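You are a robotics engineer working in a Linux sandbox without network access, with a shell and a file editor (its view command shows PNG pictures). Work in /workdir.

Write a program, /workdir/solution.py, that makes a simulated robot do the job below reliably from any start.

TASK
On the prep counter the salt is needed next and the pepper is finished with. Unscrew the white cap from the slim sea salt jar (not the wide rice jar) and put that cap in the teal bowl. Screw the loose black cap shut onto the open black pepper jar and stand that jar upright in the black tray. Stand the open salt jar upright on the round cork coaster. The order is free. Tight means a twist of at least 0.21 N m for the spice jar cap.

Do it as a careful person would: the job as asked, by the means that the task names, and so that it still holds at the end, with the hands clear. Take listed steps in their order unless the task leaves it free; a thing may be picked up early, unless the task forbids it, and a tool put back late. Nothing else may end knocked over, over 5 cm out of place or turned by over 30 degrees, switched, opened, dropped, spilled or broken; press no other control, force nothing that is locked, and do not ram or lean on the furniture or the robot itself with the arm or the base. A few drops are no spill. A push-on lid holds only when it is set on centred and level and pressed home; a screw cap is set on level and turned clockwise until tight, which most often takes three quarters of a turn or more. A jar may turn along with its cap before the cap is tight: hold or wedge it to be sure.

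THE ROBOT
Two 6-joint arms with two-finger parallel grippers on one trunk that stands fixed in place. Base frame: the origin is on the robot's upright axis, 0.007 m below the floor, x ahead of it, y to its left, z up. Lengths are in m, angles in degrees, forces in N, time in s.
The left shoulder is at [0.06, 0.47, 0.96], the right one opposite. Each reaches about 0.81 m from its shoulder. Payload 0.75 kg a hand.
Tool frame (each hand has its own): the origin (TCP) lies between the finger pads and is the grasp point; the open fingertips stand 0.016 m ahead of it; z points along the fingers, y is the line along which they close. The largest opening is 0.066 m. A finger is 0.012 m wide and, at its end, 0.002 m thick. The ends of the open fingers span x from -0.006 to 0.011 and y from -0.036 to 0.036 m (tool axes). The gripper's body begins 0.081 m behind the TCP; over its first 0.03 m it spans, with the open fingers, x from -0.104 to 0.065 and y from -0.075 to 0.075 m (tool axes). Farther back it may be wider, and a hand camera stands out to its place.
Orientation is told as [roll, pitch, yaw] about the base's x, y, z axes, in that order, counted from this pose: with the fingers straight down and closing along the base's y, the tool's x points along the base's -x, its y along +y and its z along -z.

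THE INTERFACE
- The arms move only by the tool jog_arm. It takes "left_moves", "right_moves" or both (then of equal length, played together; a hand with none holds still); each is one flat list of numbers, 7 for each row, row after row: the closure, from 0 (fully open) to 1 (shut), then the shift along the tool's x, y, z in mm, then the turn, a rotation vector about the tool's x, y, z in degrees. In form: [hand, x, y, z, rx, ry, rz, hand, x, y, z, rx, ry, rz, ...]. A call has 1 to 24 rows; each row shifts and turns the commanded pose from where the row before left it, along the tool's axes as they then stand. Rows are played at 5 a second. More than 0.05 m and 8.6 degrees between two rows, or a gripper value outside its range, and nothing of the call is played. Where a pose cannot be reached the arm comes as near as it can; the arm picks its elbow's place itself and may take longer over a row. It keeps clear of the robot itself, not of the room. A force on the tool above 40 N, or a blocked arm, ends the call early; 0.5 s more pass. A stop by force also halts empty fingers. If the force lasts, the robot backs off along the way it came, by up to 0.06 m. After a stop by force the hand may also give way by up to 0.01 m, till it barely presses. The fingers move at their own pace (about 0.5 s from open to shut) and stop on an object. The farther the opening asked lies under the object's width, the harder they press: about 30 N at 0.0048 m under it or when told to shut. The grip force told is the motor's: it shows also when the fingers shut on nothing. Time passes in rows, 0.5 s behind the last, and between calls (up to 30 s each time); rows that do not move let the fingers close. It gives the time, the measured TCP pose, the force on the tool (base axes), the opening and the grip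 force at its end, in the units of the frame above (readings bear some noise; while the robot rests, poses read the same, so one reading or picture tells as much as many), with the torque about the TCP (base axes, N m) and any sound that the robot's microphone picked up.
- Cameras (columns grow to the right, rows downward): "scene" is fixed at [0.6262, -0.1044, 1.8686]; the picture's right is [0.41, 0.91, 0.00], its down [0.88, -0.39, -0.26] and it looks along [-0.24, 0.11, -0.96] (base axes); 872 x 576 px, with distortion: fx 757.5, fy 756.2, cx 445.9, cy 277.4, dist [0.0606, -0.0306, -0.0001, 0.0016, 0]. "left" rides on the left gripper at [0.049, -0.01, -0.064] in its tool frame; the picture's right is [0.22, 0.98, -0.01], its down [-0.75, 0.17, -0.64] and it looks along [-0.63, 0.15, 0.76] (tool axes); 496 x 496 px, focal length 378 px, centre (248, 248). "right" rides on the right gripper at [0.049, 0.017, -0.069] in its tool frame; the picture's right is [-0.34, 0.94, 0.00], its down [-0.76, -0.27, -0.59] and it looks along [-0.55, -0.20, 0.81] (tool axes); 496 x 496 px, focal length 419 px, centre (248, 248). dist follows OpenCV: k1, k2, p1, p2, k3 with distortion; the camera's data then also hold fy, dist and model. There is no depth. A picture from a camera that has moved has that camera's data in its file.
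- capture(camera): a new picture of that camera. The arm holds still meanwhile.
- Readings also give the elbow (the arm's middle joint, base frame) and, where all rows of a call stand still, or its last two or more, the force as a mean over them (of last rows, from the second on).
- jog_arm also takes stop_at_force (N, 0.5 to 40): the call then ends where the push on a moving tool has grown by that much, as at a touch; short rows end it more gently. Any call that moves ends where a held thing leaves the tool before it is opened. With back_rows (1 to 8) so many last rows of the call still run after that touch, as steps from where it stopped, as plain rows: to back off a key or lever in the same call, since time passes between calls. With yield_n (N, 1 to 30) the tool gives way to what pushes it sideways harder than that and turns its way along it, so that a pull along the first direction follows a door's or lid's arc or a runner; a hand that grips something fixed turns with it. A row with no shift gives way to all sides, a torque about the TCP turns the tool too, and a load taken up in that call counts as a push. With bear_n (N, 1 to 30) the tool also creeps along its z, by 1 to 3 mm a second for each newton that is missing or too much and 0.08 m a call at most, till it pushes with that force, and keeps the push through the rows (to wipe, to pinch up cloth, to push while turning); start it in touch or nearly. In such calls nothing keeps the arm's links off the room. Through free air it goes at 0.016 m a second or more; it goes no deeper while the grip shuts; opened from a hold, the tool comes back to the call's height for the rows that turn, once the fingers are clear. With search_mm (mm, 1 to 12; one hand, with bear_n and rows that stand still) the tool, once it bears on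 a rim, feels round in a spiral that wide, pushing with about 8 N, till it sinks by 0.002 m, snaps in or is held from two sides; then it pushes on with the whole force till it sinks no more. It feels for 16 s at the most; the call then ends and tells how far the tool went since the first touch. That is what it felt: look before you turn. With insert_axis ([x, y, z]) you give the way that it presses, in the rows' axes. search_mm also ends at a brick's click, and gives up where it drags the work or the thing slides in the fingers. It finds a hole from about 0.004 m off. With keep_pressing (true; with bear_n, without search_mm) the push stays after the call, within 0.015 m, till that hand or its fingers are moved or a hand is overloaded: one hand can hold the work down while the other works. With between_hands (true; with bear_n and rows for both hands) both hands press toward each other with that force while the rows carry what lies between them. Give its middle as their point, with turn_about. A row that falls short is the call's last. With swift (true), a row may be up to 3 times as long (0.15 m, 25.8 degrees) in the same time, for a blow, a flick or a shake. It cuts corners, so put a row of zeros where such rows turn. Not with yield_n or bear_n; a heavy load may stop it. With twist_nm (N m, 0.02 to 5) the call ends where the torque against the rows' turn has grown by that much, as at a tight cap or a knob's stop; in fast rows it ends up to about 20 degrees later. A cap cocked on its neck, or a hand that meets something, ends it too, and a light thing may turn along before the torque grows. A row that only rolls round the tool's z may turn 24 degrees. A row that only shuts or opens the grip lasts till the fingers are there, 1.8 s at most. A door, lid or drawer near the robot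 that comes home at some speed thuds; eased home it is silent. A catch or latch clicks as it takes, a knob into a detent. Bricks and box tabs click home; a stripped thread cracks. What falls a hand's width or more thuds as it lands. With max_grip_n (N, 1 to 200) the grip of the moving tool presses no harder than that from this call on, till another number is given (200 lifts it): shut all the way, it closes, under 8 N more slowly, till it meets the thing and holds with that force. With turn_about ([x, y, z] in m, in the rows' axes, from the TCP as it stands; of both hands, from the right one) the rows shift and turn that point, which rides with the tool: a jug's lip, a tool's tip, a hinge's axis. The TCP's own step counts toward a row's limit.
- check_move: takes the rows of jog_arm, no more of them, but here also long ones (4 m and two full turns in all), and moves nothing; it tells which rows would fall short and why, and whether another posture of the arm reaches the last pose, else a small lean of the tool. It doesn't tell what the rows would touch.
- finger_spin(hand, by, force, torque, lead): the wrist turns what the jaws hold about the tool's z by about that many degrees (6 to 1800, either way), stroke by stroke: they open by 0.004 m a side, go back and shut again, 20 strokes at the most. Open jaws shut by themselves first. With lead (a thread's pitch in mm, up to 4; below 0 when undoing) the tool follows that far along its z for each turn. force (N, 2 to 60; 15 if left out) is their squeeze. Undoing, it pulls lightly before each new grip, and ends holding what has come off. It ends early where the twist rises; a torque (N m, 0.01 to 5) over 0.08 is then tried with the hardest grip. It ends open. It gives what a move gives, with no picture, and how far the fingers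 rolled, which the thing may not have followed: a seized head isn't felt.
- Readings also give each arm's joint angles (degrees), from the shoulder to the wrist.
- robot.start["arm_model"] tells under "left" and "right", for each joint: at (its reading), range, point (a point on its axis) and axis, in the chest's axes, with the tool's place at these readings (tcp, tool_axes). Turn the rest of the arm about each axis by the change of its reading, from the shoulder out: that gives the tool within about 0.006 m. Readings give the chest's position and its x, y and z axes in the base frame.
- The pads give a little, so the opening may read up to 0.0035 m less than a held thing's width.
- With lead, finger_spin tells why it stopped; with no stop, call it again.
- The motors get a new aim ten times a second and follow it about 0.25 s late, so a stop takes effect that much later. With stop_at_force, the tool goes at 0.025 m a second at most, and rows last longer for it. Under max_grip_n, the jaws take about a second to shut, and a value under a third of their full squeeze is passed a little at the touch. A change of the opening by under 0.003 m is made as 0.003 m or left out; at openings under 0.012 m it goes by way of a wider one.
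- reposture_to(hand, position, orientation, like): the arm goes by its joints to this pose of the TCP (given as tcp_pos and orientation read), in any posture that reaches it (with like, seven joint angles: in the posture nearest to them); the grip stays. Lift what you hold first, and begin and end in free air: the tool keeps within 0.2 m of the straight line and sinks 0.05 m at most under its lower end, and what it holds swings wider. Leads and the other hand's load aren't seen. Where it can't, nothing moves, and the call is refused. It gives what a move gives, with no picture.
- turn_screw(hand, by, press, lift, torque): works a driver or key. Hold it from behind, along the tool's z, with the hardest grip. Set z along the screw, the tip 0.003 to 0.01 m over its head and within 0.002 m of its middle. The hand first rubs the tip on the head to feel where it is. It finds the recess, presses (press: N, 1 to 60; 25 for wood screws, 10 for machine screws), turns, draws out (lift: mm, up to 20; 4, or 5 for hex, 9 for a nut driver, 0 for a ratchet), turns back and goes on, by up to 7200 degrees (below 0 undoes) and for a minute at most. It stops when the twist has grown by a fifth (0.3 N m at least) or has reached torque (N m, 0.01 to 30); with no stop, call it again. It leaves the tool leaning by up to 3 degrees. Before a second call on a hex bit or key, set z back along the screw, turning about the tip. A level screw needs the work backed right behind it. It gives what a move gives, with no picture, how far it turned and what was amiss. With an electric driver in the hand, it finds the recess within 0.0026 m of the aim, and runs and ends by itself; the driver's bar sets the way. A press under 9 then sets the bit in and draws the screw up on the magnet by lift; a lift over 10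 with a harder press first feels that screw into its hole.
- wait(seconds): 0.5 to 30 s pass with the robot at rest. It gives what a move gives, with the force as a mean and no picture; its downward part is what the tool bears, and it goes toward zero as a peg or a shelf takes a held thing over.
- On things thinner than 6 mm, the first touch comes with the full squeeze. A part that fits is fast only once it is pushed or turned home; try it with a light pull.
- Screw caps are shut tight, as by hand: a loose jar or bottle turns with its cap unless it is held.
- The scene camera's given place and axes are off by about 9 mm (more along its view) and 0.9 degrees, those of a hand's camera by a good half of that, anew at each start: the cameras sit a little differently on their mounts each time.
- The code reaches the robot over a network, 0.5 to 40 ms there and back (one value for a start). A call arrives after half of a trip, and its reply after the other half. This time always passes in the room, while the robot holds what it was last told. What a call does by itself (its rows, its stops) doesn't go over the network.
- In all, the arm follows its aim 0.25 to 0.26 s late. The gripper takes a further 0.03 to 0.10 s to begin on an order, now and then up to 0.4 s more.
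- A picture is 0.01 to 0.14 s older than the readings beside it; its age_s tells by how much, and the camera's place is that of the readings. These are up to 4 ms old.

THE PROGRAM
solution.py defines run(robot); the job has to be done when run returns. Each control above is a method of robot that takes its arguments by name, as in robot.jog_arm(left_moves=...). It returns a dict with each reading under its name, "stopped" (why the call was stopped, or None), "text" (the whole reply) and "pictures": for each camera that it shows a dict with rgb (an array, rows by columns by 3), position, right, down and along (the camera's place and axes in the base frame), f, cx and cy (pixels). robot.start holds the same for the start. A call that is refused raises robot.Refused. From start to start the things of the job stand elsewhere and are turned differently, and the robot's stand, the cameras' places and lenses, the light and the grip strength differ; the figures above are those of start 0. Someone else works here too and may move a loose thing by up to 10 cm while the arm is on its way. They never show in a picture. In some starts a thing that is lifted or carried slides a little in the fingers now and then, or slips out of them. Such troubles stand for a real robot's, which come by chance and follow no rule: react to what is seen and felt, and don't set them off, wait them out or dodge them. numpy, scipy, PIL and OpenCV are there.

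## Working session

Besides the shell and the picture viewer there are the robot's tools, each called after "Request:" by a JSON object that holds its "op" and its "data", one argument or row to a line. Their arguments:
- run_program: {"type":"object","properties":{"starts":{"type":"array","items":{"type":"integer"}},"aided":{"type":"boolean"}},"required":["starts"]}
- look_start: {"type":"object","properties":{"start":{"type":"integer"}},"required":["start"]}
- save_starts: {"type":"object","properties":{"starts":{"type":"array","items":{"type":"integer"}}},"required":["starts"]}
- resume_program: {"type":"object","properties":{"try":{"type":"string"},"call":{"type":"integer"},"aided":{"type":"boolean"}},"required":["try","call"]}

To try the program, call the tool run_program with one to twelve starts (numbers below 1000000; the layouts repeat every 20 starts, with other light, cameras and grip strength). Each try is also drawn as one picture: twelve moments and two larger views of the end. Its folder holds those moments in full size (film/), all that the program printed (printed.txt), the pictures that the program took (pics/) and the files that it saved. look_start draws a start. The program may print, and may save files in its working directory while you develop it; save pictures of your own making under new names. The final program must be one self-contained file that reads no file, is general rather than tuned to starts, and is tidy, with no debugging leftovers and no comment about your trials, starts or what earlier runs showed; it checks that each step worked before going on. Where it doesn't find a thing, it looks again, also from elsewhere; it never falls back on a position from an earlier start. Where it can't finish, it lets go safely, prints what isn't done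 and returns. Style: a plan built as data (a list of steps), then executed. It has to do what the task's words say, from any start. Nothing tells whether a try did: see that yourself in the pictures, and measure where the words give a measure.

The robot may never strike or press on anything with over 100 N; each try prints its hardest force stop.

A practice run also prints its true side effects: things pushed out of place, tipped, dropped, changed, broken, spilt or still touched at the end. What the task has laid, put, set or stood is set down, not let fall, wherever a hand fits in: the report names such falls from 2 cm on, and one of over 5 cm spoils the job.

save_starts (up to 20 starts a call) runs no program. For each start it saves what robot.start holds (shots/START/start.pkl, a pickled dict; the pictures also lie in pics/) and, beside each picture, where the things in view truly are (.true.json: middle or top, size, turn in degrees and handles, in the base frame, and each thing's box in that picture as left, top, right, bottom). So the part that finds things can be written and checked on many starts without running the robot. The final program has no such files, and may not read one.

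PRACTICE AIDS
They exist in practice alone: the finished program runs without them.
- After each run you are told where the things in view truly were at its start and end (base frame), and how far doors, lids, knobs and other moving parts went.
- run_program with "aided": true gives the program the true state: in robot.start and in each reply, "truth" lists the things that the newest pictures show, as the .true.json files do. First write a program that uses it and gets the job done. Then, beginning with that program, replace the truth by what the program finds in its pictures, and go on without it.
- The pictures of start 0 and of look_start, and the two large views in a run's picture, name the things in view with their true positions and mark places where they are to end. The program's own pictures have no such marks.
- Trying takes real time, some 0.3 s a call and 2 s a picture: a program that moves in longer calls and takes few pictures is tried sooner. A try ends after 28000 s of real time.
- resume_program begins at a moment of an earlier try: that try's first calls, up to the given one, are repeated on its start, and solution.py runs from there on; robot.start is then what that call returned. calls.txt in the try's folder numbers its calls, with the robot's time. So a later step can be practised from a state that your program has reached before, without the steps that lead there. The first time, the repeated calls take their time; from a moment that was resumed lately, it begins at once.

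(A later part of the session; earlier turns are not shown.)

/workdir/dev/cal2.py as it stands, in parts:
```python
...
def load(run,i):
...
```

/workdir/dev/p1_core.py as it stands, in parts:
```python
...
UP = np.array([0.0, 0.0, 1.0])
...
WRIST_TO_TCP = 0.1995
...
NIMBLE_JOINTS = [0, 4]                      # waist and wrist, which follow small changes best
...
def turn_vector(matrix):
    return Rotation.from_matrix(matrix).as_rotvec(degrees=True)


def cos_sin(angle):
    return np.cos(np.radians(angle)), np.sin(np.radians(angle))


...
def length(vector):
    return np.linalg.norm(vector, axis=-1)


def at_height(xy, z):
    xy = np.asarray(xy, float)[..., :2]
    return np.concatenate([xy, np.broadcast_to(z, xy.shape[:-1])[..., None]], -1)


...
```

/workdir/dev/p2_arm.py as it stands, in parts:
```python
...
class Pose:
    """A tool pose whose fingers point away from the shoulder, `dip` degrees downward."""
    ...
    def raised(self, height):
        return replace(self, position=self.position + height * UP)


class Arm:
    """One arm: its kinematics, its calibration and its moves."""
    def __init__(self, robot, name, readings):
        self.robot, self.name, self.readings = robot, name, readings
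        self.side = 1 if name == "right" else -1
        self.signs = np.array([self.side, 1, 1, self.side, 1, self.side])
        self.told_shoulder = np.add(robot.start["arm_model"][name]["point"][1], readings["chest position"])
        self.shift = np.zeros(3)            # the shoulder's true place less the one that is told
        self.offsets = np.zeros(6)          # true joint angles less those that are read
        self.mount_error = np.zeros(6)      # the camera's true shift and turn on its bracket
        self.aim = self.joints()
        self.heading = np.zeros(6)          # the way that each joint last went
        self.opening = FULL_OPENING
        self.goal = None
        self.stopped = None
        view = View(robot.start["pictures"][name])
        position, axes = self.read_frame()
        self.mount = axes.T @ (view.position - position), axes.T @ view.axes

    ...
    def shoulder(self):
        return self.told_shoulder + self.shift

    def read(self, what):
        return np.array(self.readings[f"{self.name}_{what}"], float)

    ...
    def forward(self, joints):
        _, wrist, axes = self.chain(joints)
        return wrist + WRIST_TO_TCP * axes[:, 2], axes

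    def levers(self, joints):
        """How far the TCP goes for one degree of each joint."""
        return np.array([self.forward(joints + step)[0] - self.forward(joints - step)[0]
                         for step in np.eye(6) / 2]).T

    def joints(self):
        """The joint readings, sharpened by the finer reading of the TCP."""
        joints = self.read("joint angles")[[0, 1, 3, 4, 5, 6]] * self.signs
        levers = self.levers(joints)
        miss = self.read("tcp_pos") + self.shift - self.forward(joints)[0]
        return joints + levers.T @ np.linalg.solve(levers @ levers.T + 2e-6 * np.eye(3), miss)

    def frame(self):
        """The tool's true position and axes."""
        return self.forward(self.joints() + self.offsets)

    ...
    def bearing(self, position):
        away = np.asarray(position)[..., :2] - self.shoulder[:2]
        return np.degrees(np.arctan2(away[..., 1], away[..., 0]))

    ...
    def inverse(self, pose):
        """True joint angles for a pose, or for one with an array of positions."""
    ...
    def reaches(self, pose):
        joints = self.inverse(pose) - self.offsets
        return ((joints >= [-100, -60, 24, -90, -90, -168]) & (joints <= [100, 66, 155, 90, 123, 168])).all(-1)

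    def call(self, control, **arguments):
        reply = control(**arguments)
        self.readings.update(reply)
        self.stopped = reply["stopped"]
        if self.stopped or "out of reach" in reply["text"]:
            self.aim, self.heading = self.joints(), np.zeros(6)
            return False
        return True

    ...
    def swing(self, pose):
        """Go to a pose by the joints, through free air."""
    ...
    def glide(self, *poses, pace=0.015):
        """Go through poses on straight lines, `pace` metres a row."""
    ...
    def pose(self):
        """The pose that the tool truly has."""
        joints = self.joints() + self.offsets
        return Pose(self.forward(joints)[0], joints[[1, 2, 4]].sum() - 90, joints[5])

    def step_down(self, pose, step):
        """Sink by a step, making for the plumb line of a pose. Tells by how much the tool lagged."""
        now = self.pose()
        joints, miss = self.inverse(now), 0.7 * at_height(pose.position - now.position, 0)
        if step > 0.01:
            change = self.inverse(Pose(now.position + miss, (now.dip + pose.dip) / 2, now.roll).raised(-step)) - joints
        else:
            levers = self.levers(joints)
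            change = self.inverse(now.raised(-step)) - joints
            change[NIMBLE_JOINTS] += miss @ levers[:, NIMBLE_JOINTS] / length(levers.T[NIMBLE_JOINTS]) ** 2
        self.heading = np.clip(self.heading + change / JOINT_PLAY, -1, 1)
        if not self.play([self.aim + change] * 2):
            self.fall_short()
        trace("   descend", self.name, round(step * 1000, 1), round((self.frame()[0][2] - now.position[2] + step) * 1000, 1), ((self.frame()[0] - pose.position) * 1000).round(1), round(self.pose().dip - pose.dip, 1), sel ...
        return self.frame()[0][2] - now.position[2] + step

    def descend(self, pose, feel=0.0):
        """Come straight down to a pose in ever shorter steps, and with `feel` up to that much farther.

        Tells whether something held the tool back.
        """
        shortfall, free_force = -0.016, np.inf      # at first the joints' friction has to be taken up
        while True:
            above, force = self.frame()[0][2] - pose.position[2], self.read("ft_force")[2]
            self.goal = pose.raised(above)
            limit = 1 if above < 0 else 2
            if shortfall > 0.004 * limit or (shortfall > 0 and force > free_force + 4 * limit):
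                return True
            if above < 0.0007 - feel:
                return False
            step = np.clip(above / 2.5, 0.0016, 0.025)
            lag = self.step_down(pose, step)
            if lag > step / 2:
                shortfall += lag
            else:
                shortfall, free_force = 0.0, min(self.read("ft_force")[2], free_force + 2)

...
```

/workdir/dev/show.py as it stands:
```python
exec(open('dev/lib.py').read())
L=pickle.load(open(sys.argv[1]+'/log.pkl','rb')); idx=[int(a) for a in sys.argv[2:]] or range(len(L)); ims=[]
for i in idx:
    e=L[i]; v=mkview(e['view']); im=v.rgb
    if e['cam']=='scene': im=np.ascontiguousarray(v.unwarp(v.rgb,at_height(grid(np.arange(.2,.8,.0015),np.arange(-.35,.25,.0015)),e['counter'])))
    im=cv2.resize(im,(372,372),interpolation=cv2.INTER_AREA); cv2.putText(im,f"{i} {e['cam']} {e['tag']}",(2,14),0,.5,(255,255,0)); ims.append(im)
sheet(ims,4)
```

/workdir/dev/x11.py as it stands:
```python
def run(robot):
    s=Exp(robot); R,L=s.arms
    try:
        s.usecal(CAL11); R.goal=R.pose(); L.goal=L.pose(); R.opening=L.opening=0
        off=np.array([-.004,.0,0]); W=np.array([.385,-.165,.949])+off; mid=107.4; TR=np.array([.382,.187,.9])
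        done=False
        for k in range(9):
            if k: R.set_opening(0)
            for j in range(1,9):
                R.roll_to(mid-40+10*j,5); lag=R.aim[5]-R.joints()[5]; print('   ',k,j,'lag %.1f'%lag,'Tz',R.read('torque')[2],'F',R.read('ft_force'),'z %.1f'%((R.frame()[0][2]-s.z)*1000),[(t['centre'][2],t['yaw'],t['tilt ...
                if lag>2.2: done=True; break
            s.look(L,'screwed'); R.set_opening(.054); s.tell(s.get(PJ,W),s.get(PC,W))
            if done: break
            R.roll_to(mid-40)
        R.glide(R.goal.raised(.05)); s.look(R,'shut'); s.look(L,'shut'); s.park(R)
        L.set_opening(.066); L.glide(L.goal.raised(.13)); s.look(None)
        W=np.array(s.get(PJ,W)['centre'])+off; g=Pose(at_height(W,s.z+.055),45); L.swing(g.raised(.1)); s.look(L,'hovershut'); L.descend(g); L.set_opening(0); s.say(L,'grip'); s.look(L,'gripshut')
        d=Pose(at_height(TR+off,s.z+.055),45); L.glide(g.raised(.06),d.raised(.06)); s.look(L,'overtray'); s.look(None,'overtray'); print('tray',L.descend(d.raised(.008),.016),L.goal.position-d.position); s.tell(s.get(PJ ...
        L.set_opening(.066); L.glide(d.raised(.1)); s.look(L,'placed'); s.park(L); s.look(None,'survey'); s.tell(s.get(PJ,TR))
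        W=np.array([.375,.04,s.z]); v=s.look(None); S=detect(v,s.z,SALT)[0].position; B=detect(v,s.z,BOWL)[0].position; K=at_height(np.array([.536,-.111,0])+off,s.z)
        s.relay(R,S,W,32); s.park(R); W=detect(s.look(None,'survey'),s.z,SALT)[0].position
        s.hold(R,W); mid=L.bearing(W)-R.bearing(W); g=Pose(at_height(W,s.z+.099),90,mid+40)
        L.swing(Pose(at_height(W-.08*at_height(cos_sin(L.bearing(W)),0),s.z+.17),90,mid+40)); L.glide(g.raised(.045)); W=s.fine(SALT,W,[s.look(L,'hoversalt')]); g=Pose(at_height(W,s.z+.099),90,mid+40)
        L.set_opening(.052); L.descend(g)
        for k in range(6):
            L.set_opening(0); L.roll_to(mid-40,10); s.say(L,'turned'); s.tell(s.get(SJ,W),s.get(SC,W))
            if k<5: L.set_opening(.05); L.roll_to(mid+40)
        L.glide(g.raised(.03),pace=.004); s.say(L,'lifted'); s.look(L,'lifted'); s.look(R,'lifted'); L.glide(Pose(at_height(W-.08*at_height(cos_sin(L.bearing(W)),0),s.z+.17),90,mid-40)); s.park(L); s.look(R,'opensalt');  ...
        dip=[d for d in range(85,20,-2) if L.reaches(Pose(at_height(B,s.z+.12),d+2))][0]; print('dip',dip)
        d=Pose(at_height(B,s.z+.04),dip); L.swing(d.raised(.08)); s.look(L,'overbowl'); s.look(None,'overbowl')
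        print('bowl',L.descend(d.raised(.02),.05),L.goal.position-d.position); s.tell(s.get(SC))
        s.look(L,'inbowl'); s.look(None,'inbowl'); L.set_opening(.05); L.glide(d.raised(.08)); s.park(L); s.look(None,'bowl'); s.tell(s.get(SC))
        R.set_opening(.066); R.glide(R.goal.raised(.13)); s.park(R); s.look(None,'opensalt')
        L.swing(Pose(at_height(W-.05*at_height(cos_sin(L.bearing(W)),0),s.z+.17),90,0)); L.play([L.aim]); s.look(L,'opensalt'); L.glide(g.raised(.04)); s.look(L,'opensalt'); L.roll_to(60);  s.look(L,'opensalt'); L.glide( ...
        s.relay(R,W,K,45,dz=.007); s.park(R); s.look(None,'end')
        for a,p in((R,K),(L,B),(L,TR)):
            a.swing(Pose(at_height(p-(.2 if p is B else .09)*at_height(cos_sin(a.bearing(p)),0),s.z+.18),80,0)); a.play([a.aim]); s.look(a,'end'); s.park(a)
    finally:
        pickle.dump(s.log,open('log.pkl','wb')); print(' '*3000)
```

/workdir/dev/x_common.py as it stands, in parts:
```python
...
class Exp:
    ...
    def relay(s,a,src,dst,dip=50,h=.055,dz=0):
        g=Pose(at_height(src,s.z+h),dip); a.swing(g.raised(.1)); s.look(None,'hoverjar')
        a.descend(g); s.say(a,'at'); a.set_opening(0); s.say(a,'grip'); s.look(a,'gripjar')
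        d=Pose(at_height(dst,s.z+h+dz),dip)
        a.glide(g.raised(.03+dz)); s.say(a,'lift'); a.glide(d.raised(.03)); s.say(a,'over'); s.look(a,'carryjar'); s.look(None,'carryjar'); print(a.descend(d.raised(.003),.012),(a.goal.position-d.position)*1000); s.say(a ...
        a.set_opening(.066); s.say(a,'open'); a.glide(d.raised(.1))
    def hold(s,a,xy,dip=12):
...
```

View /workdir/view/g.png

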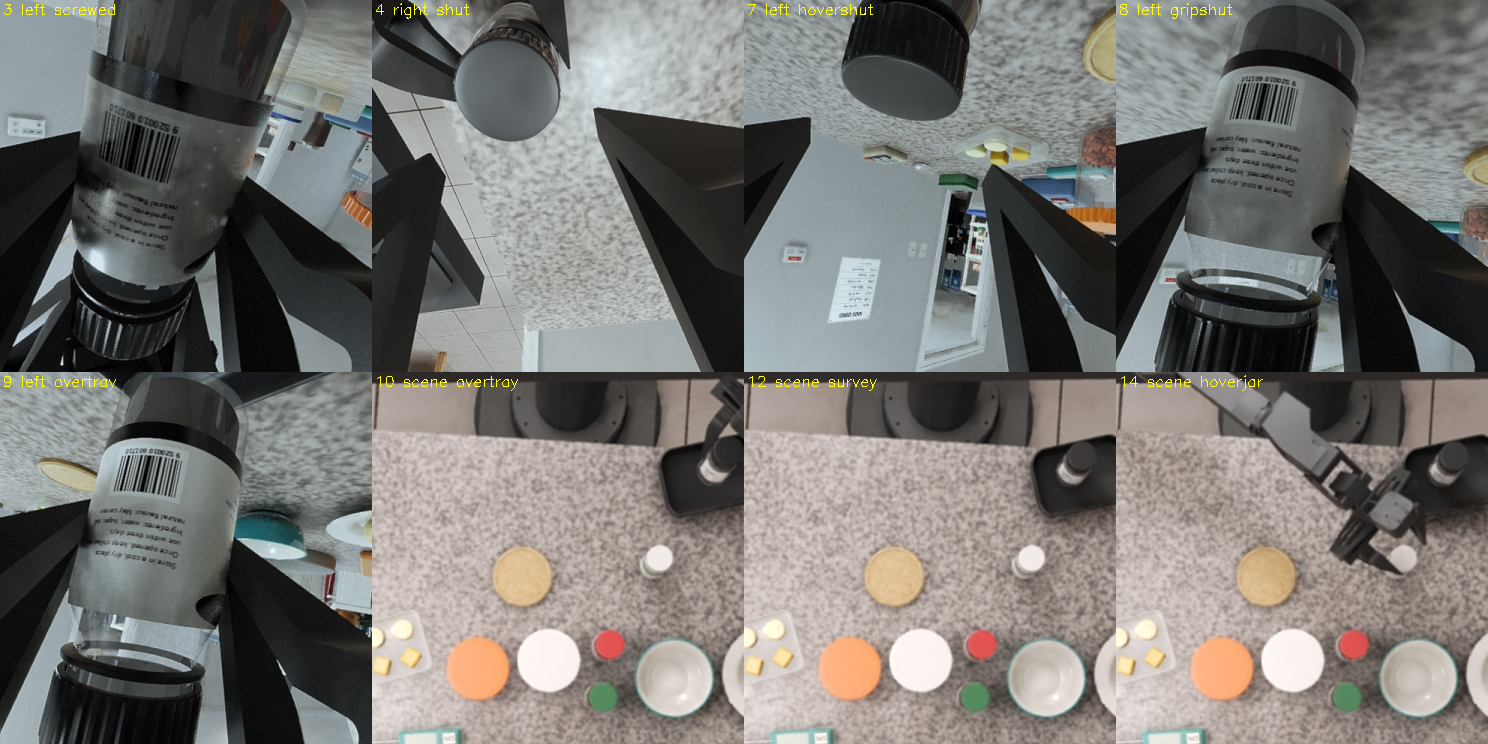

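View /workdir/runs/018_start11/film.png

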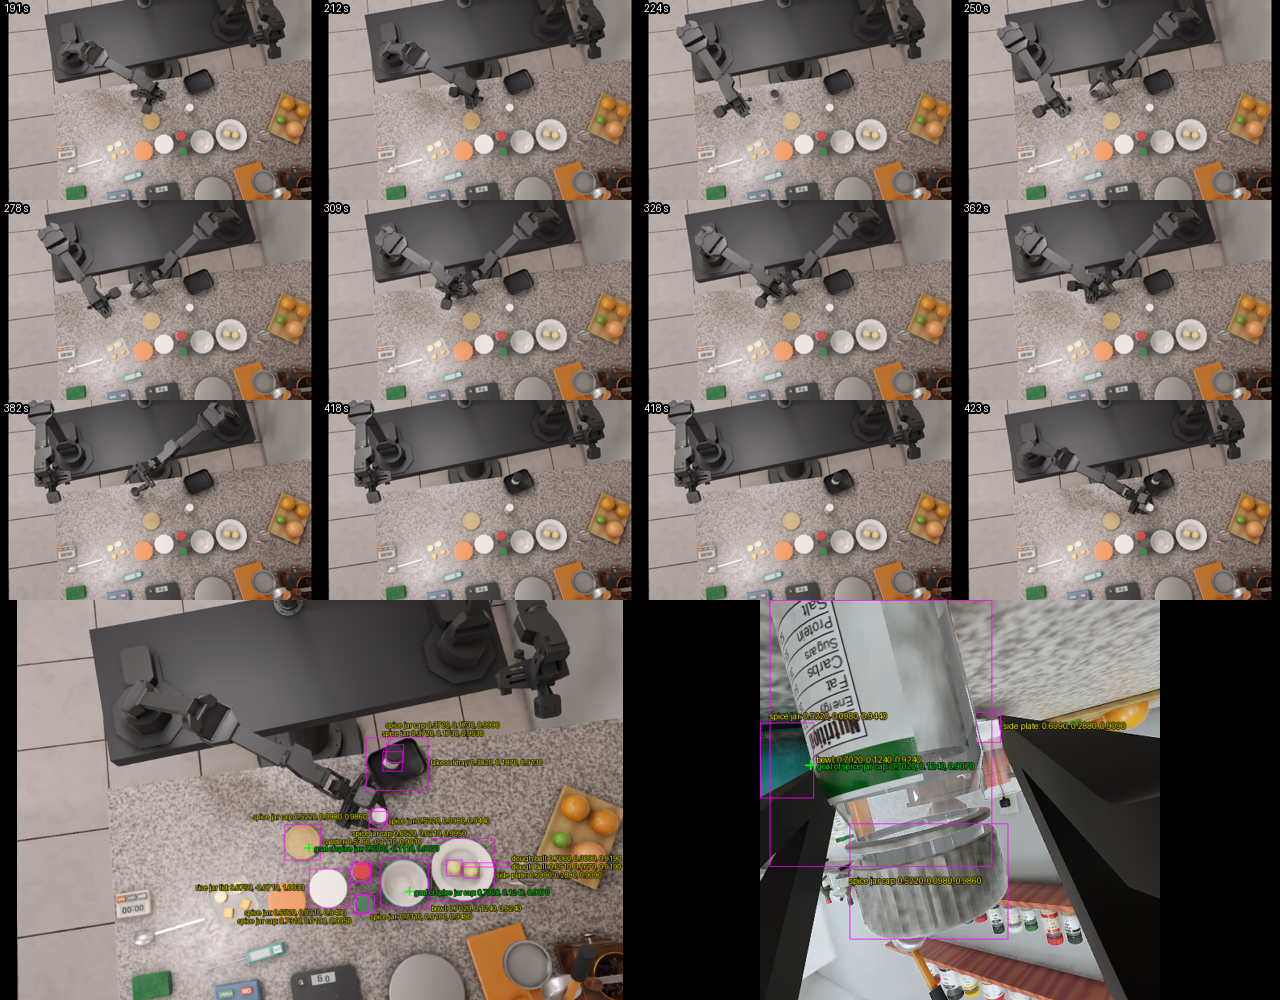

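```bash
cd /workdir && sed -n 1,25p dev/cal2.py | cut -c1-220; python3 - <<'E'
exec(open('dev/lib.py').read())
class Rb: pass
for run in ['004_start0','004_start2','004_start8','009_start6','009_start11','009_start16']:
    D=pickle.load(open(f'runs/{run}/log.pkl','rb'))
    rb=Rb(); rb.start=D['start']; rd=dict(rb.start); A={n:Arm(rb,n,rd) for n in('right','left')}
    T={n:[] for n in A}
    for e in D['log']:
        h,r=(e['h'],e['r']) if isinstance(e,dict) else (e[0],[x for x in e if isinstance(x,dict) and 'left_tcp_pos' in x][0])
        rd.update(r); a=A[h]; j=a.joints(); J=a.levers(j)*180/np.pi
        W=np.array([turn_vector(a.forward(j+s)[1]@a.forward(j-s)[1].T) for s in np.eye(6)/2]).T
        T[h].append(np.r_[J.T@a.read('ft_force')+W.T@a.read('torque'),length(a.read('ft_force'))])
    for n in A: t=np.array(T[n]); print(run,n,len(t),t.min(0)[:6],t.max(0))
import json
for i in range(20):
    T=json.load(open(f'shots/{i}/pics/000_scene.true.json'))['things']
    print(i,' '.join('%s(%.2f,%.2f)L%.2f R%.2f'%(n,*T[k]['centre'][:2],length(np.array(T[k]['centre'][:2])-[.06,.47]),length(np.array(T[k]['centre'][:2])-[.06,-.47])) for n,k in(('salt',0),('pep',3),('cap',6),('tray',4),('coa',5),('bowl',2))))
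E
```

```text
exec(open('dev/lib.py').read())
import os,copy
class Fake:
    def __init__(s,start): s.start=start
def load(run,i):
    D=pickle.load(open(f'runs/{run}_start{i}/log.pkl','rb'))
    rb=Fake(D['start']); rd=dict(rb.start); arms=[Arm(rb,n,rd) for n in('right','left')]
    sc=D['scene'][0]; sc=sc['pictures']['scene'] if 'pictures' in sc else sc
    c=Calibration(View(sc),arms); c.poses=[]; bad=[]
    for k,e in enumerate(D['log']):
        a=arms[e['h']=='left']; rd.update(e['r'])
        if e.get('pic') is None: continue
        if c.add(a,View(e['pic'])): c.poses.append(e.get('pose'))
        else: bad.append((k//21,k%21))
    c.T=json.load(open(f'shots/{i}/pics/000_scene.true.json'))['things']; c.z=c.T[0]['foot_top_z'][0]; c.bad=bad
    c.guess=np.concatenate([np.zeros(7)]+[np.r_[np.zeros(6),c.find_fingers(a)] for a in arms])
    return c
def grav(a,j):
    e,w,R=a.chain(j); t=w+.09*R[:,2]-.02*R[:,0]; d=at_height(cos_sin(j[0]),0); s=a.shoulder
    m=lambda p,o:(p-o)@d
    return np.array([0,(.8*m((e+s)/2,s)+.7*m((e+w)/2,s)+.8*m(t,s))/.7,(.7*m((e+w)/2,e)+.8*m(t,e))/.35,np.cross(t-w,-UP)@(w-e)/.3/.09,m(t,w)/.09,-R[2,1]])
def fit(c,opts,idx=None,show=True):
    S=[c.sightings[k] for k in (idx if idx is not None else range(len(c.sightings)))]
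    ex={'f':[.01],'k':[.03],'c':[4,4],'sag':[1,1,1,.5],'len':[.003]*4,'gain':[.01]*6,'base':[.003]*3+[.3]*2,'sign':[.5]*3,'twist':[1],'skew':[.5]*2,'tilt':[.5]*2,'slens':[.01,.01,.02,.01,.01],'poly':[.01]*18,'lin':[],'ha
    sp=np.array(c.SCENE_SPREAD+c.ARM_SPREAD*2+sum([ex[o] for o in opts],[])*2)
004_start0 right 31 [-0.69 -2.91 -7.21 -0.36 -5.3  -0.1 ] [ 0.56  4.59  8.12  0.32  6.41  0.1  35.68]
004_start0 left 31 [-0.68 -2.1  -5.73 -0.26 -4.23 -0.07] [ 0.63  3.98  7.09  0.33  5.75  0.1  30.12]
004_start2 right 31 [-0.57 -2.67 -6.88 -0.27 -5.02 -0.12] [ 0.93  3.99  7.44  0.32  6.1   0.08 33.04]
004_start2 left 31 [-0.88 -2.84 -6.42 -0.44 -4.41 -0.15] [ 0.89  4.71  7.93  0.25  6.47  0.1  32.61]
004_start8 right 31 [-0.82 -2.48 -7.36 -0.24 -5.38 -0.12] [ 0.82  4.    7.96  0.4   6.14  0.12 36.28]
004_start8 left 31 [-1.   -3.38 -6.22 -0.51 -4.56 -0.13] [ 0.76  4.13  7.72  0.3   5.78  0.08 29.05]
009_start6 right 21 [-0.82 -3.68 -5.02 -0.27 -3.39 -0.09] [ 1.03  4.21  6.4   0.25  4.61  0.09 31.89]
009_start6 left 21 [-1.33 -4.56 -5.32 -0.34 -3.85 -0.09] [ 0.86  4.05  6.8   0.27  5.64  0.08 34.01]
009_start11 right 21 [-1.24 -3.69 -5.52 -0.24 -3.7  -0.13] [ 1.18  4.97  7.98  0.29  6.7   0.04 35.78]
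009_start11 left 21 [-1.22 -0.69 -4.5  -0.29 -2.78 -0.08] [ 0.7   3.73  6.12  0.21  5.41  0.08 29.85]
009_start16 right 21 [-1.02 -3.3  -5.45 -0.42 -3.47 -0.11] [ 1.39  4.78  7.61  0.23  6.11  0.08 34.46]
009_start16 left 21 [-1.   -1.89 -4.66 -0.31 -2.71 -0.09] [ 1.06  3.54  5.96  0.31  5.18  0.08 29.69]
0 salt(0.51,0.13)L0.56 R0.75 pep(0.48,-0.18)L0.78 R0.51 cap(0.42,-0.03)L0.61 R0.57 tray(0.47,0.26)L0.46 R0.84 coa(0.54,-0.04)L0.70 R0.64 bowl(0.68,0.20)L0.67 R0.91
1 salt(0.45,-0.05)L0.65 R0.57 pep(0.53,-0.38)L0.97 R0.48 cap(0.34,-0.19)L0.71 R0.40 tray(0.48,0.18)L0.52 R0.77 coa(0.46,-0.15)L0.73 R0.51 bowl(0.62,0.03)L0.71 R0.75
2 salt(0.37,0.07)L0.51 R0.62 pep(0.53,-0.24)L0.85 R0.52 cap(0.37,-0.06)L0.61 R0.52 tray(0.38,0.27)L0.38 R0.81 coa(0.49,-0.05)L0.68 R0.60 bowl(0.66,0.15)L0.68 R0.86
3 salt(0.50,0.09)L0.58 R0.71 pep(0.38,-0.19)L0.74 R0.42 cap(0.34,-0.07)L0.60 R0.49 tray(0.45,0.33)L0.42 R0.89 coa(0.49,-0.10)L0.72 R0.57 bowl(0.63,0.17)L0.64 R0.86
4 salt(0.34,-0.04)L0.58 R0.52 pep(0.45,-0.26)L0.83 R0.44 cap(0.38,-0.23)L0.77 R0.40 tray(0.38,0.11)L0.48 R0.66 coa(0.47,-0.16)L0.75 R0.52 bowl(0.63,0.06)L0.70 R0.78
5 salt(0.40,0.07)L0.52 R0.64 pep(0.52,-0.22)L0.83 R0.52 cap(0.39,-0.06)L0.62 R0.53 tray(0.40,0.19)L0.43 R0.74 coa(0.52,-0.05)L0.69 R0.62 bowl(0.61,0.17)L0.63 R0.85
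6 salt(0.50,0.08)L0.59 R0.71 pep(0.54,-0.29)L0.90 R0.51 cap(0.38,-0.14)L0.69 R0.46 tray(0.36,0.12)L0.46 R0.66 coa(0.55,-0.13)L0.77 R0.60 bowl(0.66,0.10)L0.70 R0.83
7 salt(0.51,0.09)L0.59 R0.71 pep(0.42,-0.14)L0.71 R0.49 cap(0.41,0.00)L0.58 R0.59 tray(0.39,0.28)L0.38 R0.82 coa(0.56,-0.09)L0.75 R0.63 bowl(0.67,0.25)L0.64 R0.94
8 salt(0.39,-0.04)L0.61 R0.54 pep(0.50,-0.23)L0.83 R0.50 cap(0.36,-0.17)L0.71 R0.42 tray(0.43,0.13)L0.50 R0.71 coa(0.52,-0.07)L0.71 R0.61 bowl(0.63,0.14)L0.66 R0.83
9 salt(0.49,0.06)L0.59 R0.68 pep(0.38,-0.29)L0.83 R0.36 cap(0.34,-0.06)L0.60 R0.49 tray(0.35,0.16)L0.43 R0.69 coa(0.47,-0.19)L0.78 R0.50 bowl(0.58,0.13)L0.63 R0.79
10 salt(0.39,0.11)L0.49 R0.67 pep(0.46,-0.26)L0.83 R0.46 cap(0.40,-0.10)L0.66 R0.50 tray(0.36,0.24)L0.38 R0.77 coa(0.47,0.01)L0.61 R0.63 bowl(0.60,0.18)L0.61 R0.85
11 salt(0.52,0.10)L0.59 R0.73 pep(0.44,-0.22)L0.79 R0.46 cap(0.42,-0.08)L0.66 R0.53 tray(0.38,0.19)L0.43 R0.73 coa(0.54,-0.11)L0.75 R0.60 bowl(0.70,0.12)L0.73 R0.87
12 salt(0.41,0.07)L0.53 R0.64 pep(0.48,-0.15)L0.75 R0.52 cap(0.43,-0.03)L0.62 R0.58 tray(0.52,0.27)L0.50 R0.87 coa(0.53,0.04)L0.63 R0.69 bowl(0.69,0.18)L0.69 R0.90
13 salt(0.35,0.09)L0.48 R0.63 pep(0.50,-0.19)L0.80 R0.52 cap(0.39,-0.15)L0.70 R0.46 tray(0.38,0.23)L0.40 R0.77 coa(0.50,-0.10)L0.72 R0.57 bowl(0.61,0.13)L0.65 R0.82
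14 salt(0.36,-0.02)L0.58 R0.54 pep(0.44,-0.31)L0.87 R0.41 cap(0.40,-0.19)L0.74 R0.44 tray(0.42,0.11)L0.51 R0.69 coa(0.46,-0.10)L0.69 R0.54 bowl(0.64,0.09)L0.70 R0.81
15 salt(0.43,-0.02)L0.62 R0.58 pep(0.43,-0.18)L0.75 R0.47 cap(0.37,-0.11)L0.66 R0.47 tray(0.48,0.30)L0.46 R0.88 coa(0.53,-0.07)L0.71 R0.62 bowl(0.71,0.13)L0.73 R0.89
16 salt(0.53,-0.09)L0.72 R0.60 pep(0.47,-0.30)L0.88 R0.45 cap(0.32,-0.17)L0.69 R0.40 tray(0.38,0.21)L0.42 R0.75 coa(0.37,-0.08)L0.63 R0.50 bowl(0.61,0.09)L0.67 R0.78
17 salt(0.43,0.13)L0.51 R0.71 pep(0.47,-0.25)L0.83 R0.46 cap(0.36,-0.10)L0.64 R0.48 tray(0.38,0.27)L0.38 R0.80 coa(0.50,-0.10)L0.72 R0.58 bowl(0.68,0.13)L0.70 R0.86
18 salt(0.38,-0.06)L0.62 R0.52 pep(0.38,-0.35)L0.88 R0.34 cap(0.38,-0.25)L0.79 R0.39 tray(0.40,0.21)L0.42 R0.76 coa(0.47,-0.15)L0.75 R0.52 bowl(0.64,0.04)L0.72 R0.77
19 salt(0.38,-0.03)L0.59 R0.54 pep(0.49,-0.32)L0.90 R0.46 cap(0.34,-0.19)L0.72 R0.39 tray(0.34,0.10)L0.46 R0.64 coa(0.52,-0.17)L0.79 R0.55 bowl(0.59,0.11)L0.64 R0.78
```

```bash
cd /workdir && python3 - <<'E'
exec(open('dev/lib.py').read())
class Rb: pass
rows=[];JJ=[]
for run in ['004_start0','004_start2','004_start8','009_start6','009_start11','009_start16']:
    D=pickle.load(open(f'runs/{run}/log.pkl','rb'))
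    rb=Rb(); rb.start=D['start']; rd=dict(rb.start); A={n:Arm(rb,n,rd) for n in('right','left')}
    for e in D['log']:
        h,r=(e['h'],e['r'])
        rd.update(r); a=A[h]; j=a.joints(); J=a.levers(j)*180/np.pi
        W=np.array([turn_vector(a.forward(j+s)[1]@a.forward(j-s)[1].T) for s in np.eye(6)/2]).T
        rows.append((j[2]-11.2,j[[1,2,4]].sum()-90,length(a.read('ft_force')))); JJ.append((np.r_[J,W],np.r_[a.read('ft_force'),a.read('torque')]))
        if r['stopped']: print(run,r['stopped'])
rows=np.array(rows)
for lo in range(10,140,10):
    m=(rows[:,0]>=lo)&(rows[:,0]<lo+10)
    if m.any(): q=rows[m]; q=q[np.argsort(-q[:,2])][:5]; print(lo,m.sum(),[(round(x[1]),round(x[2])) for x in q])
for sc in (1,3,5,10,15,20,30):
    t=np.array([J.T@(w*np.r_[1,1,1,sc,sc,sc]) for J,w in JJ]); print(sc,t.std(0))
E
grep -h descend runs/01[5-8]_start11/printed.txt | python3 -c "
import sys,re,numpy as np
F=[np.linalg.norm([float(x) for x in l[l.rfind('[')+1:l.rfind(']')].split()]) for l in sys.stdin if l.startswith('   descend')]
print(np.sort(F)[-30:].round())"
```

```text
[27. 27. 28. 28. 29. 30. 30. 31. 31. 32. 32. 32. 32. 33. 33. 33. 34. 34.
 35. 35. 35. 35. 36. 36. 36. 37. 37. 38. 38. 38.]Traceback (most recent call last):
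  File "<stdin>", line 12, in <module>
KeyError: 'stopped'
```

```bash
cd /workdir && cat > dev/fric2.py <<'E'
exec(open('dev/lib.py').read())
class Rb: pass
rows=[];JJ=[]
for run in ['004_start0','004_start2','004_start8','009_start6','009_start11','009_start16']:
    D=pickle.load(open(f'runs/{run}/log.pkl','rb'))
    rb=Rb(); rb.start=D['start']; rd=dict(rb.start); A={n:Arm(rb,n,rd) for n in('right','left')}
    for e in D['log']:
        h,r=(e['h'],e['r'])
        rd.update(r); a=A[h]; j=a.joints(); J=a.levers(j)*180/np.pi
        W=np.array([turn_vector(a.forward(j+s)[1]@a.forward(j-s)[1].T) for s in np.eye(6)/2]).T
        rows.append((j[2]-11.2,j[[1,2,4]].sum()-90,length(a.read('ft_force')))); JJ.append((np.r_[J,W],np.r_[a.read('ft_force'),a.read('torque')],run+h))
rows=np.array(rows)
for lo in range(10,140,10):
    m=(rows[:,0]>=lo)&(rows[:,0]<lo+10)
    if m.any(): q=rows[m]; q=q[np.argsort(-q[:,2])][:5]; print(lo,m.sum(),[(round(x[1]),round(x[2])) for x in q])
for sc in (1,3,5,10,15,20,30):
    t=np.array([J.T@(w*np.r_[1,1,1,sc,sc,sc]) for J,w,_ in JJ]); print(sc,t.std(0))
E
python3 dev/fric2.py; grep -n "descend" runs/017_start11/printed.txt | head -14 | cut -c1-100
```

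```text
10 8 [(57, 33), (56, 30), (42, 27), (56, 16), (56, 16)]
20 40 [(90, 36), (31, 36), (90, 36), (80, 35), (90, 35)]
30 20 [(90, 33), (60, 29), (90, 29), (90, 28), (60, 28)]
40 33 [(18, 32), (18, 32), (18, 30), (18, 30), (60, 30)]
50 60 [(62, 30), (62, 29), (62, 28), (52, 26), (52, 25)]
60 30 [(52, 25), (52, 23), (52, 23), (52, 23), (52, 22)]
70 62 [(52, 23), (71, 22), (72, 22), (71, 21), (33, 21)]
80 13 [(51, 20), (51, 19), (70, 18), (52, 17), (31, 16)]
90 15 [(32, 18), (61, 17), (51, 17), (32, 17), (51, 17)]
100 15 [(51, 17), (32, 16), (51, 16), (32, 15), (51, 15)]
120 12 [(31, 12), (31, 11), (31, 11), (31, 11), (31, 10)]
1 [0.45 1.78 5.03 0.16 3.46 0.05]
3 [0.45 1.53 4.71 0.24 3.22 0.15]
5 [0.46 1.59 4.49 0.39 3.12 0.25]
10 [0.54 2.71 4.4  0.79 3.56 0.5 ]
15 [0.66 4.29 4.99 1.2  4.67 0.76]
20 [0.81 5.98 6.05 1.61 6.1  1.01]
30 [1.16 9.45 8.89 2.44 9.32 1.51]
1:   descend right 19.3 -18.5 [ 0.7  0.8 10.4] 2.6 [16.5 18.6  3.3]
2:   descend right 4.1 -1.3 [1.  0.6 4.9] 2.6 [25.8 27.6  7.3]
3:   descend right 1.9 0.7 [ 0.5 -0.2  3.6] 2.8 [25.4 27.3  8.1]
4:   descend right 1.6 -0.7 [ 0.7 -0.1  1.4] 2.7 [26.2 26.1  6.7]
5:   descend right 1.6 1.4 [ 0.1 -1.1  1.2] 3.0 [13.6 14.7  0.6]
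6:   descend right 1.6 1.6 [ 0.2 -0.8  1.2] 2.9 [9.5 9.9 0.6]
7:   descend right 1.6 1.7 [0.5 0.4 1.4] 2.6 [10.9  9.9  1. ]
8:   descend right 1.6 0.4 [0.7 0.3 0.2] 2.5 [20.9 22.7  6.2]
14:   descend right 20.5 -0.7 [-0.3  0.2 30.2] 1.4 [22.6 24.   4. ]
15:   descend right 12.1 0.6 [ 0.1  0.4 18.7] 0.8 [22.9 23.2  3. ]
16:   descend right 7.5 2.3 [ 0.2  0.2 13.5] 0.6 [20.4 22.2  2.6]
17:   descend right 5.4 1.1 [0.4 0.2 9.2] 0.5 [20.  21.6  3.2]
18:   descend right 3.7 0.2 [-0.2 -0.2  5.7] 0.5 [19.8 20.3  2.9]
19:   descend right 2.3 0.2 [-0.  -0.4  3.6] 0.5 [18.9 18.7  2.7]
```

```bash
cd /workdir
tail -8 runs/018_start11/calls.txt; python3 - <<'E'
s=open('dev/p2_arm.py').read()
a=s.index('    def call(self')
s=s[:a]+'''    def stretch(self, pose):
        """How far the wrist is from the shoulder."""
        away = pose.position - self.shoulder
        cos, sin = cos_sin(pose.dip)
        return np.hypot(length(away[..., :2]) - WRIST_TO_TCP * cos, away[..., 2] + WRIST_TO_TCP * sin)

    def above(self, pose, height):
        """A pose over another, with less dip where the elbow would else have to straighten."""
        stretch = max(self.stretch(pose), EASY_STRETCH)
        away = pose.position + height * UP - self.shoulder
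        span = length(away)
        corner = np.arccos(np.clip((span ** 2 + WRIST_TO_TCP ** 2 - stretch ** 2) / (2 * span * WRIST_TO_TCP), -1, 1))
        dip = np.degrees(corner - np.arcsin(away[2] / span))
        return Pose(pose.position + height * UP, min(pose.dip, max(dip, HOLDING_DIP)), pose.roll)

'''+s[a:]
a=s.index('    def step_down('); b=s.index('        self.heading = np.clip(self.heading + change')
s=s[:a]+'''    def step_down(self, pose, step):
        """Sink by a step towards a pose, correcting what is amiss sideways. Tells how much the tool lagged."""
        now = self.pose()
        height = now.position[2] - pose.position[2]
        level, below = self.above(pose, height), self.above(pose, height - step)
        change = self.inverse(below) - self.inverse(level)
        if step > 0.01:
            change += 0.7 * (self.inverse(level) - self.inverse(now))
        else:
            levers = self.levers(self.inverse(now)).T[NIMBLE_JOINTS]
            change[NIMBLE_JOINTS] += 0.7 * levers @ (level.position - now.position) / length(levers) ** 2
'''+s[b:]
s=s.replace('''        """The pose that the tool truly has."""
        joints = self.joints() + self.offsets
        return Pose(self.forward(joints)[0], joints[[1, 2, 4]].sum() - 90, joints[5])''','''        """The position and dip that the tool truly has."""
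        joints = self.joints() + self.offsets
        return Pose(self.forward(joints)[0], joints[[1, 2, 4]].sum() - 90, self.goal.roll)''')
s=s.replace("self.goal = pose.raised(above)\n","self.goal = self.above(pose, above)\n").replace("round(self.pose().dip - pose.dip, 1)","round(self.pose().dip - below.dip, 1)")
s=s.replace("        self.goal = None\n","        self.goal = Pose(self.frame()[0], roll=self.aim[5])\n")
open('dev/p2_arm.py','w').write(s)
s=open('dev/p1_core.py').read()
s=s.replace("NIMBLE_JOINTS","EASY_STRETCH = 0.53                         # of the wrist; beyond it friction reads as a large force\nHOLDING_DIP = 12.0                          # of a hand that holds a jar under the other hand\nNIMBLE_JOINTS",1)
open('dev/p1_core.py','w').write(s)
c=open('dev/x_common.py').read()
c=c.replace("a.swing(g.raised(.1))","a.swing(a.above(g,.1))").replace("a.glide(d.raised(.1))","a.glide(a.above(d,.1))").replace("print(a.descend(d.raised(.003),.012),(a.goal.position-d.position)*1000)","print(a.descend(d.raised(.004),.012),(a.goal.position-d.position)*1000)")
open('dev/x_common.py','w').write(c)
c=open('dev/x11.py').read()
a=c.index('        done=False'); b=c.index('        W=np.array([.375,.04')
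c=c[:a]+c[b:]
c=c.replace("; R.goal=R.pose(); L.goal=L.pose(); R.opening=L.opening=0","")
c=c.replace("L.swing(Pose(at_height(W-.08*at_height(cos_sin(L.bearing(W)),0),s.z+.17),90,mid+40)); L.glide(g.raised(.045))","L.swing(L.above(g,.08)); L.glide(L.above(g,.045))")
c=c.replace("L.glide(g.raised(.03),pace=.004)","L.glide(L.above(g,.04),pace=.004)").replace("L.swing(d.raised(.08))","L.swing(L.above(d,.12))").replace("L.glide(d.raised(.08))","L.glide(L.above(d,.12))").replace("L.glide(g.raised(.04))","L.glide(L.above(g,.04))")
c=c.replace("if L.reaches(Pose(at_height(B,s.z+.12),d+2))","if L.stretch(Pose(at_height(B,s.z+.04),d))<.592").replace("print('bowl',L.descend(d.raised(.02),.05),L.goal.position-d.position)","print('bowl',L.descend(L.above(d,.015),.04),(L.goal.position-d.position)*1000)")
open('dev/x12.py','w').write(c)
E
cat dev/p[0-4]_*.py dev/x_common.py dev/x12.py > solution.py; python3 -c "import solution"
```

```text
391 415.6 s capture
392 417.8 s reposture_to
393 417.8 s capture
394 417.9 s capture
395 420.8 s reposture_to
396 420.9 s capture
397 421.8 s jog_arm
398 423.0 s jog_arm
```

Request:
{"op": "save_starts", "data": {
  "starts": [20,21,22,23,24,25,26,27,28,29,30,31,32,33,34,35,36,37,38,39]
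}}

```text
shots/20: start.pkl, pics/000_scene.true.json, pics/000_right.true.json, pics/000_left.true.json
shots/21: start.pkl, pics/000_scene.true.json, pics/000_right.true.json, pics/000_left.true.json
shots/22: start.pkl, pics/000_scene.true.json, pics/000_right.true.json, pics/000_left.true.json
shots/23: start.pkl, pics/000_scene.true.json, pics/000_right.true.json, pics/000_left.true.json
shots/24: start.pkl, pics/000_scene.true.json, pics/000_right.true.json, pics/000_left.true.json
shots/25: start.pkl, pics/000_scene.true.json, pics/000_right.true.json, pics/000_left.true.json
shots/26: start.pkl, pics/000_scene.true.json, pics/000_right.true.json, pics/000_left.true.json
shots/27: start.pkl, pics/000_scene.true.json, pics/000_right.true.json, pics/000_left.true.json
shots/28: start.pkl, pics/000_scene.true.json, pics/000_right.true.json, pics/000_left.true.json
shots/29: start.pkl, pics/000_scene.true.json, pics/000_right.true.json, pics/000_left.true.json
shots/30: start.pkl, pics/000_scene.true.json, pics/000_right.true.json, pics/000_left.true.json
shots/31: start.pkl, pics/000_scene.true.json, pics/000_right.true.json, pics/000_left.true.json
shots/32: start.pkl, pics/000_scene.true.json, pics/000_right.true.json, pics/000_left.true.json
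shots/33: start.pkl, pics/000_scene.true.json, pics/000_right.true.json, pics/000_left.true.json
shots/34: start.pkl, pics/000_scene.true.json, pics/000_right.true.json, pics/000_left.true.json
shots/35: start.pkl, pics/000_scene.true.json, pics/000_right.true.json, pics/000_left.true.json
shots/36: start.pkl, pics/000_scene.true.json, pics/000_right.true.json, pics/000_left.true.json
shots/37: start.pkl, pics/000_scene.true.json, pics/000_right.true.json, pics/000_left.true.json
shots/38: start.pkl, pics/000_scene.true.json, pics/000_right.true.json, pics/000_left.true.json
shots/39: start.pkl, pics/000_scene.true.json, pics/000_right.true.json, pics/000_left.true.json
```

Request:
{"op": "resume_program", "data": {
  "try": "018_start11",
  "call": 392,
  "aided": true
}}

```text
start 11: the program ran to its end; ended at 614 s after 173 calls; force stops 0; side effects: spice jar cap was let fall 3 cm into its place; picture: runs/020_start11/film.png
truly, at the start (base frame, m): spice jar middle [0.522, 0.098, 0.944], turned 87.0 degrees; spice jar cap middle [0.522, 0.098, 0.986], turned 87.0 degrees; bowl middle [0.702, 0.124, 0.924], turned -111.0 degrees; spice jar middle [0.443, -0.223, 0.949], turned 151.0 degrees; takeout tray middle [0.382, 0.187, 0.913], turned 102.0 degrees; coaster middle [0.536, -0.111, 0.901], turned 29.0 degrees; spice jar cap middle [0.418, -0.079, 0.907], turned -120.0 degrees; orange half middle [0.604, 0.626, 0.927], turned -37.0 degrees; spice jar cap middle [0.652, 0.021, 0.995], turned -94.0 degrees; rice jar lid middle [0.675, -0.071, 1.003], turned -94.0 degrees; orange half middle [0.657, 0.687, 0.927], turned -37.0 degrees
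truly, at the end (base frame, m): spice jar middle [0.536, -0.113, 0.951], turned 79.0 degrees; spice jar cap middle [0.712, 0.116, 0.912], turned 83.0 degrees; bowl middle [0.702, 0.124, 0.924], turned -111.0 degrees; spice jar middle [0.372, 0.173, 0.953], turned 152.0 degrees; takeout tray middle [0.382, 0.187, 0.913], turned 102.0 degrees; coaster middle [0.536, -0.111, 0.901], turned 29.0 degrees; spice jar cap middle [0.372, 0.173, 0.999], turned 46.0 degrees; kitchen timer minute button middle [0.586, -0.544, 0.919], slid to -0.0 (shut 0.0, open 0.003); kitchen timer second button middle [0.584, -0.571, 0.919], slid to -0.0 (shut 0.0, open 0.003); kitchen timer start button middle [0.582, -0.598, 0.919], slid to -0.0 (shut 0.0, open 0.003); kitchen timer middle [0.599, -0.572, 0.907], turned -94.0 degrees; orange half middle [0.604, 0.626, 0.927], turned -37.0 degrees; banana piece middle [0.632, -0.348, 0.911], turned -55.0 degrees; banana piece middle [0.62, -0.302, 0.911], turned -75.0 degrees; lime half middle [0.678, 0.564, 0.923], turned -37.0 degrees; berry tray middle [0.648, -0.319, 0.91], turned -75.0 degrees
truly, parts that move: kitchen timer minute button slides from 0 (shut) to 3 (open) mm: -0 at the start, -0 to -0 on the way, -0 at the end; kitchen timer second button slides from 0 (shut) to 3 (open) mm: -0 at the start, -0 to -0 on the way, -0 at the end; kitchen timer start button slides from 0 (shut) to 3 (open) mm: -0 at the start, -0 to -0 on the way, -0 at the end
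```

```bash
cd /workdir && cat runs/019_start11/printed.txt | cut -c1-150 | grep -v "array" | awk '!/descend/ || ($4>2.5 || $4<-2.5)' | head -70; python3 dev/show.py runs/019_start11 9 10 11 12 13 14 15 16 17 18 19 20 21 26 27 28
```

```text
cat: runs/019_start11/printed.txt: No such file or directory
Traceback (most recent call last):
  File "/workdir/dev/show.py", line 2, in <module>
    L=pickle.load(open(sys.argv[1]+'/log.pkl','rb')); idx=[int(a) for a in sys.argv[2:]] or range(len(L)); ims=[]
                  ~~~~^^^^^^^^^^^^^^^^^^^^^^^^^^^^^
FileNotFoundError: [Errno 2] No such file or directory: 'runs/019_start11/log.pkl'
```

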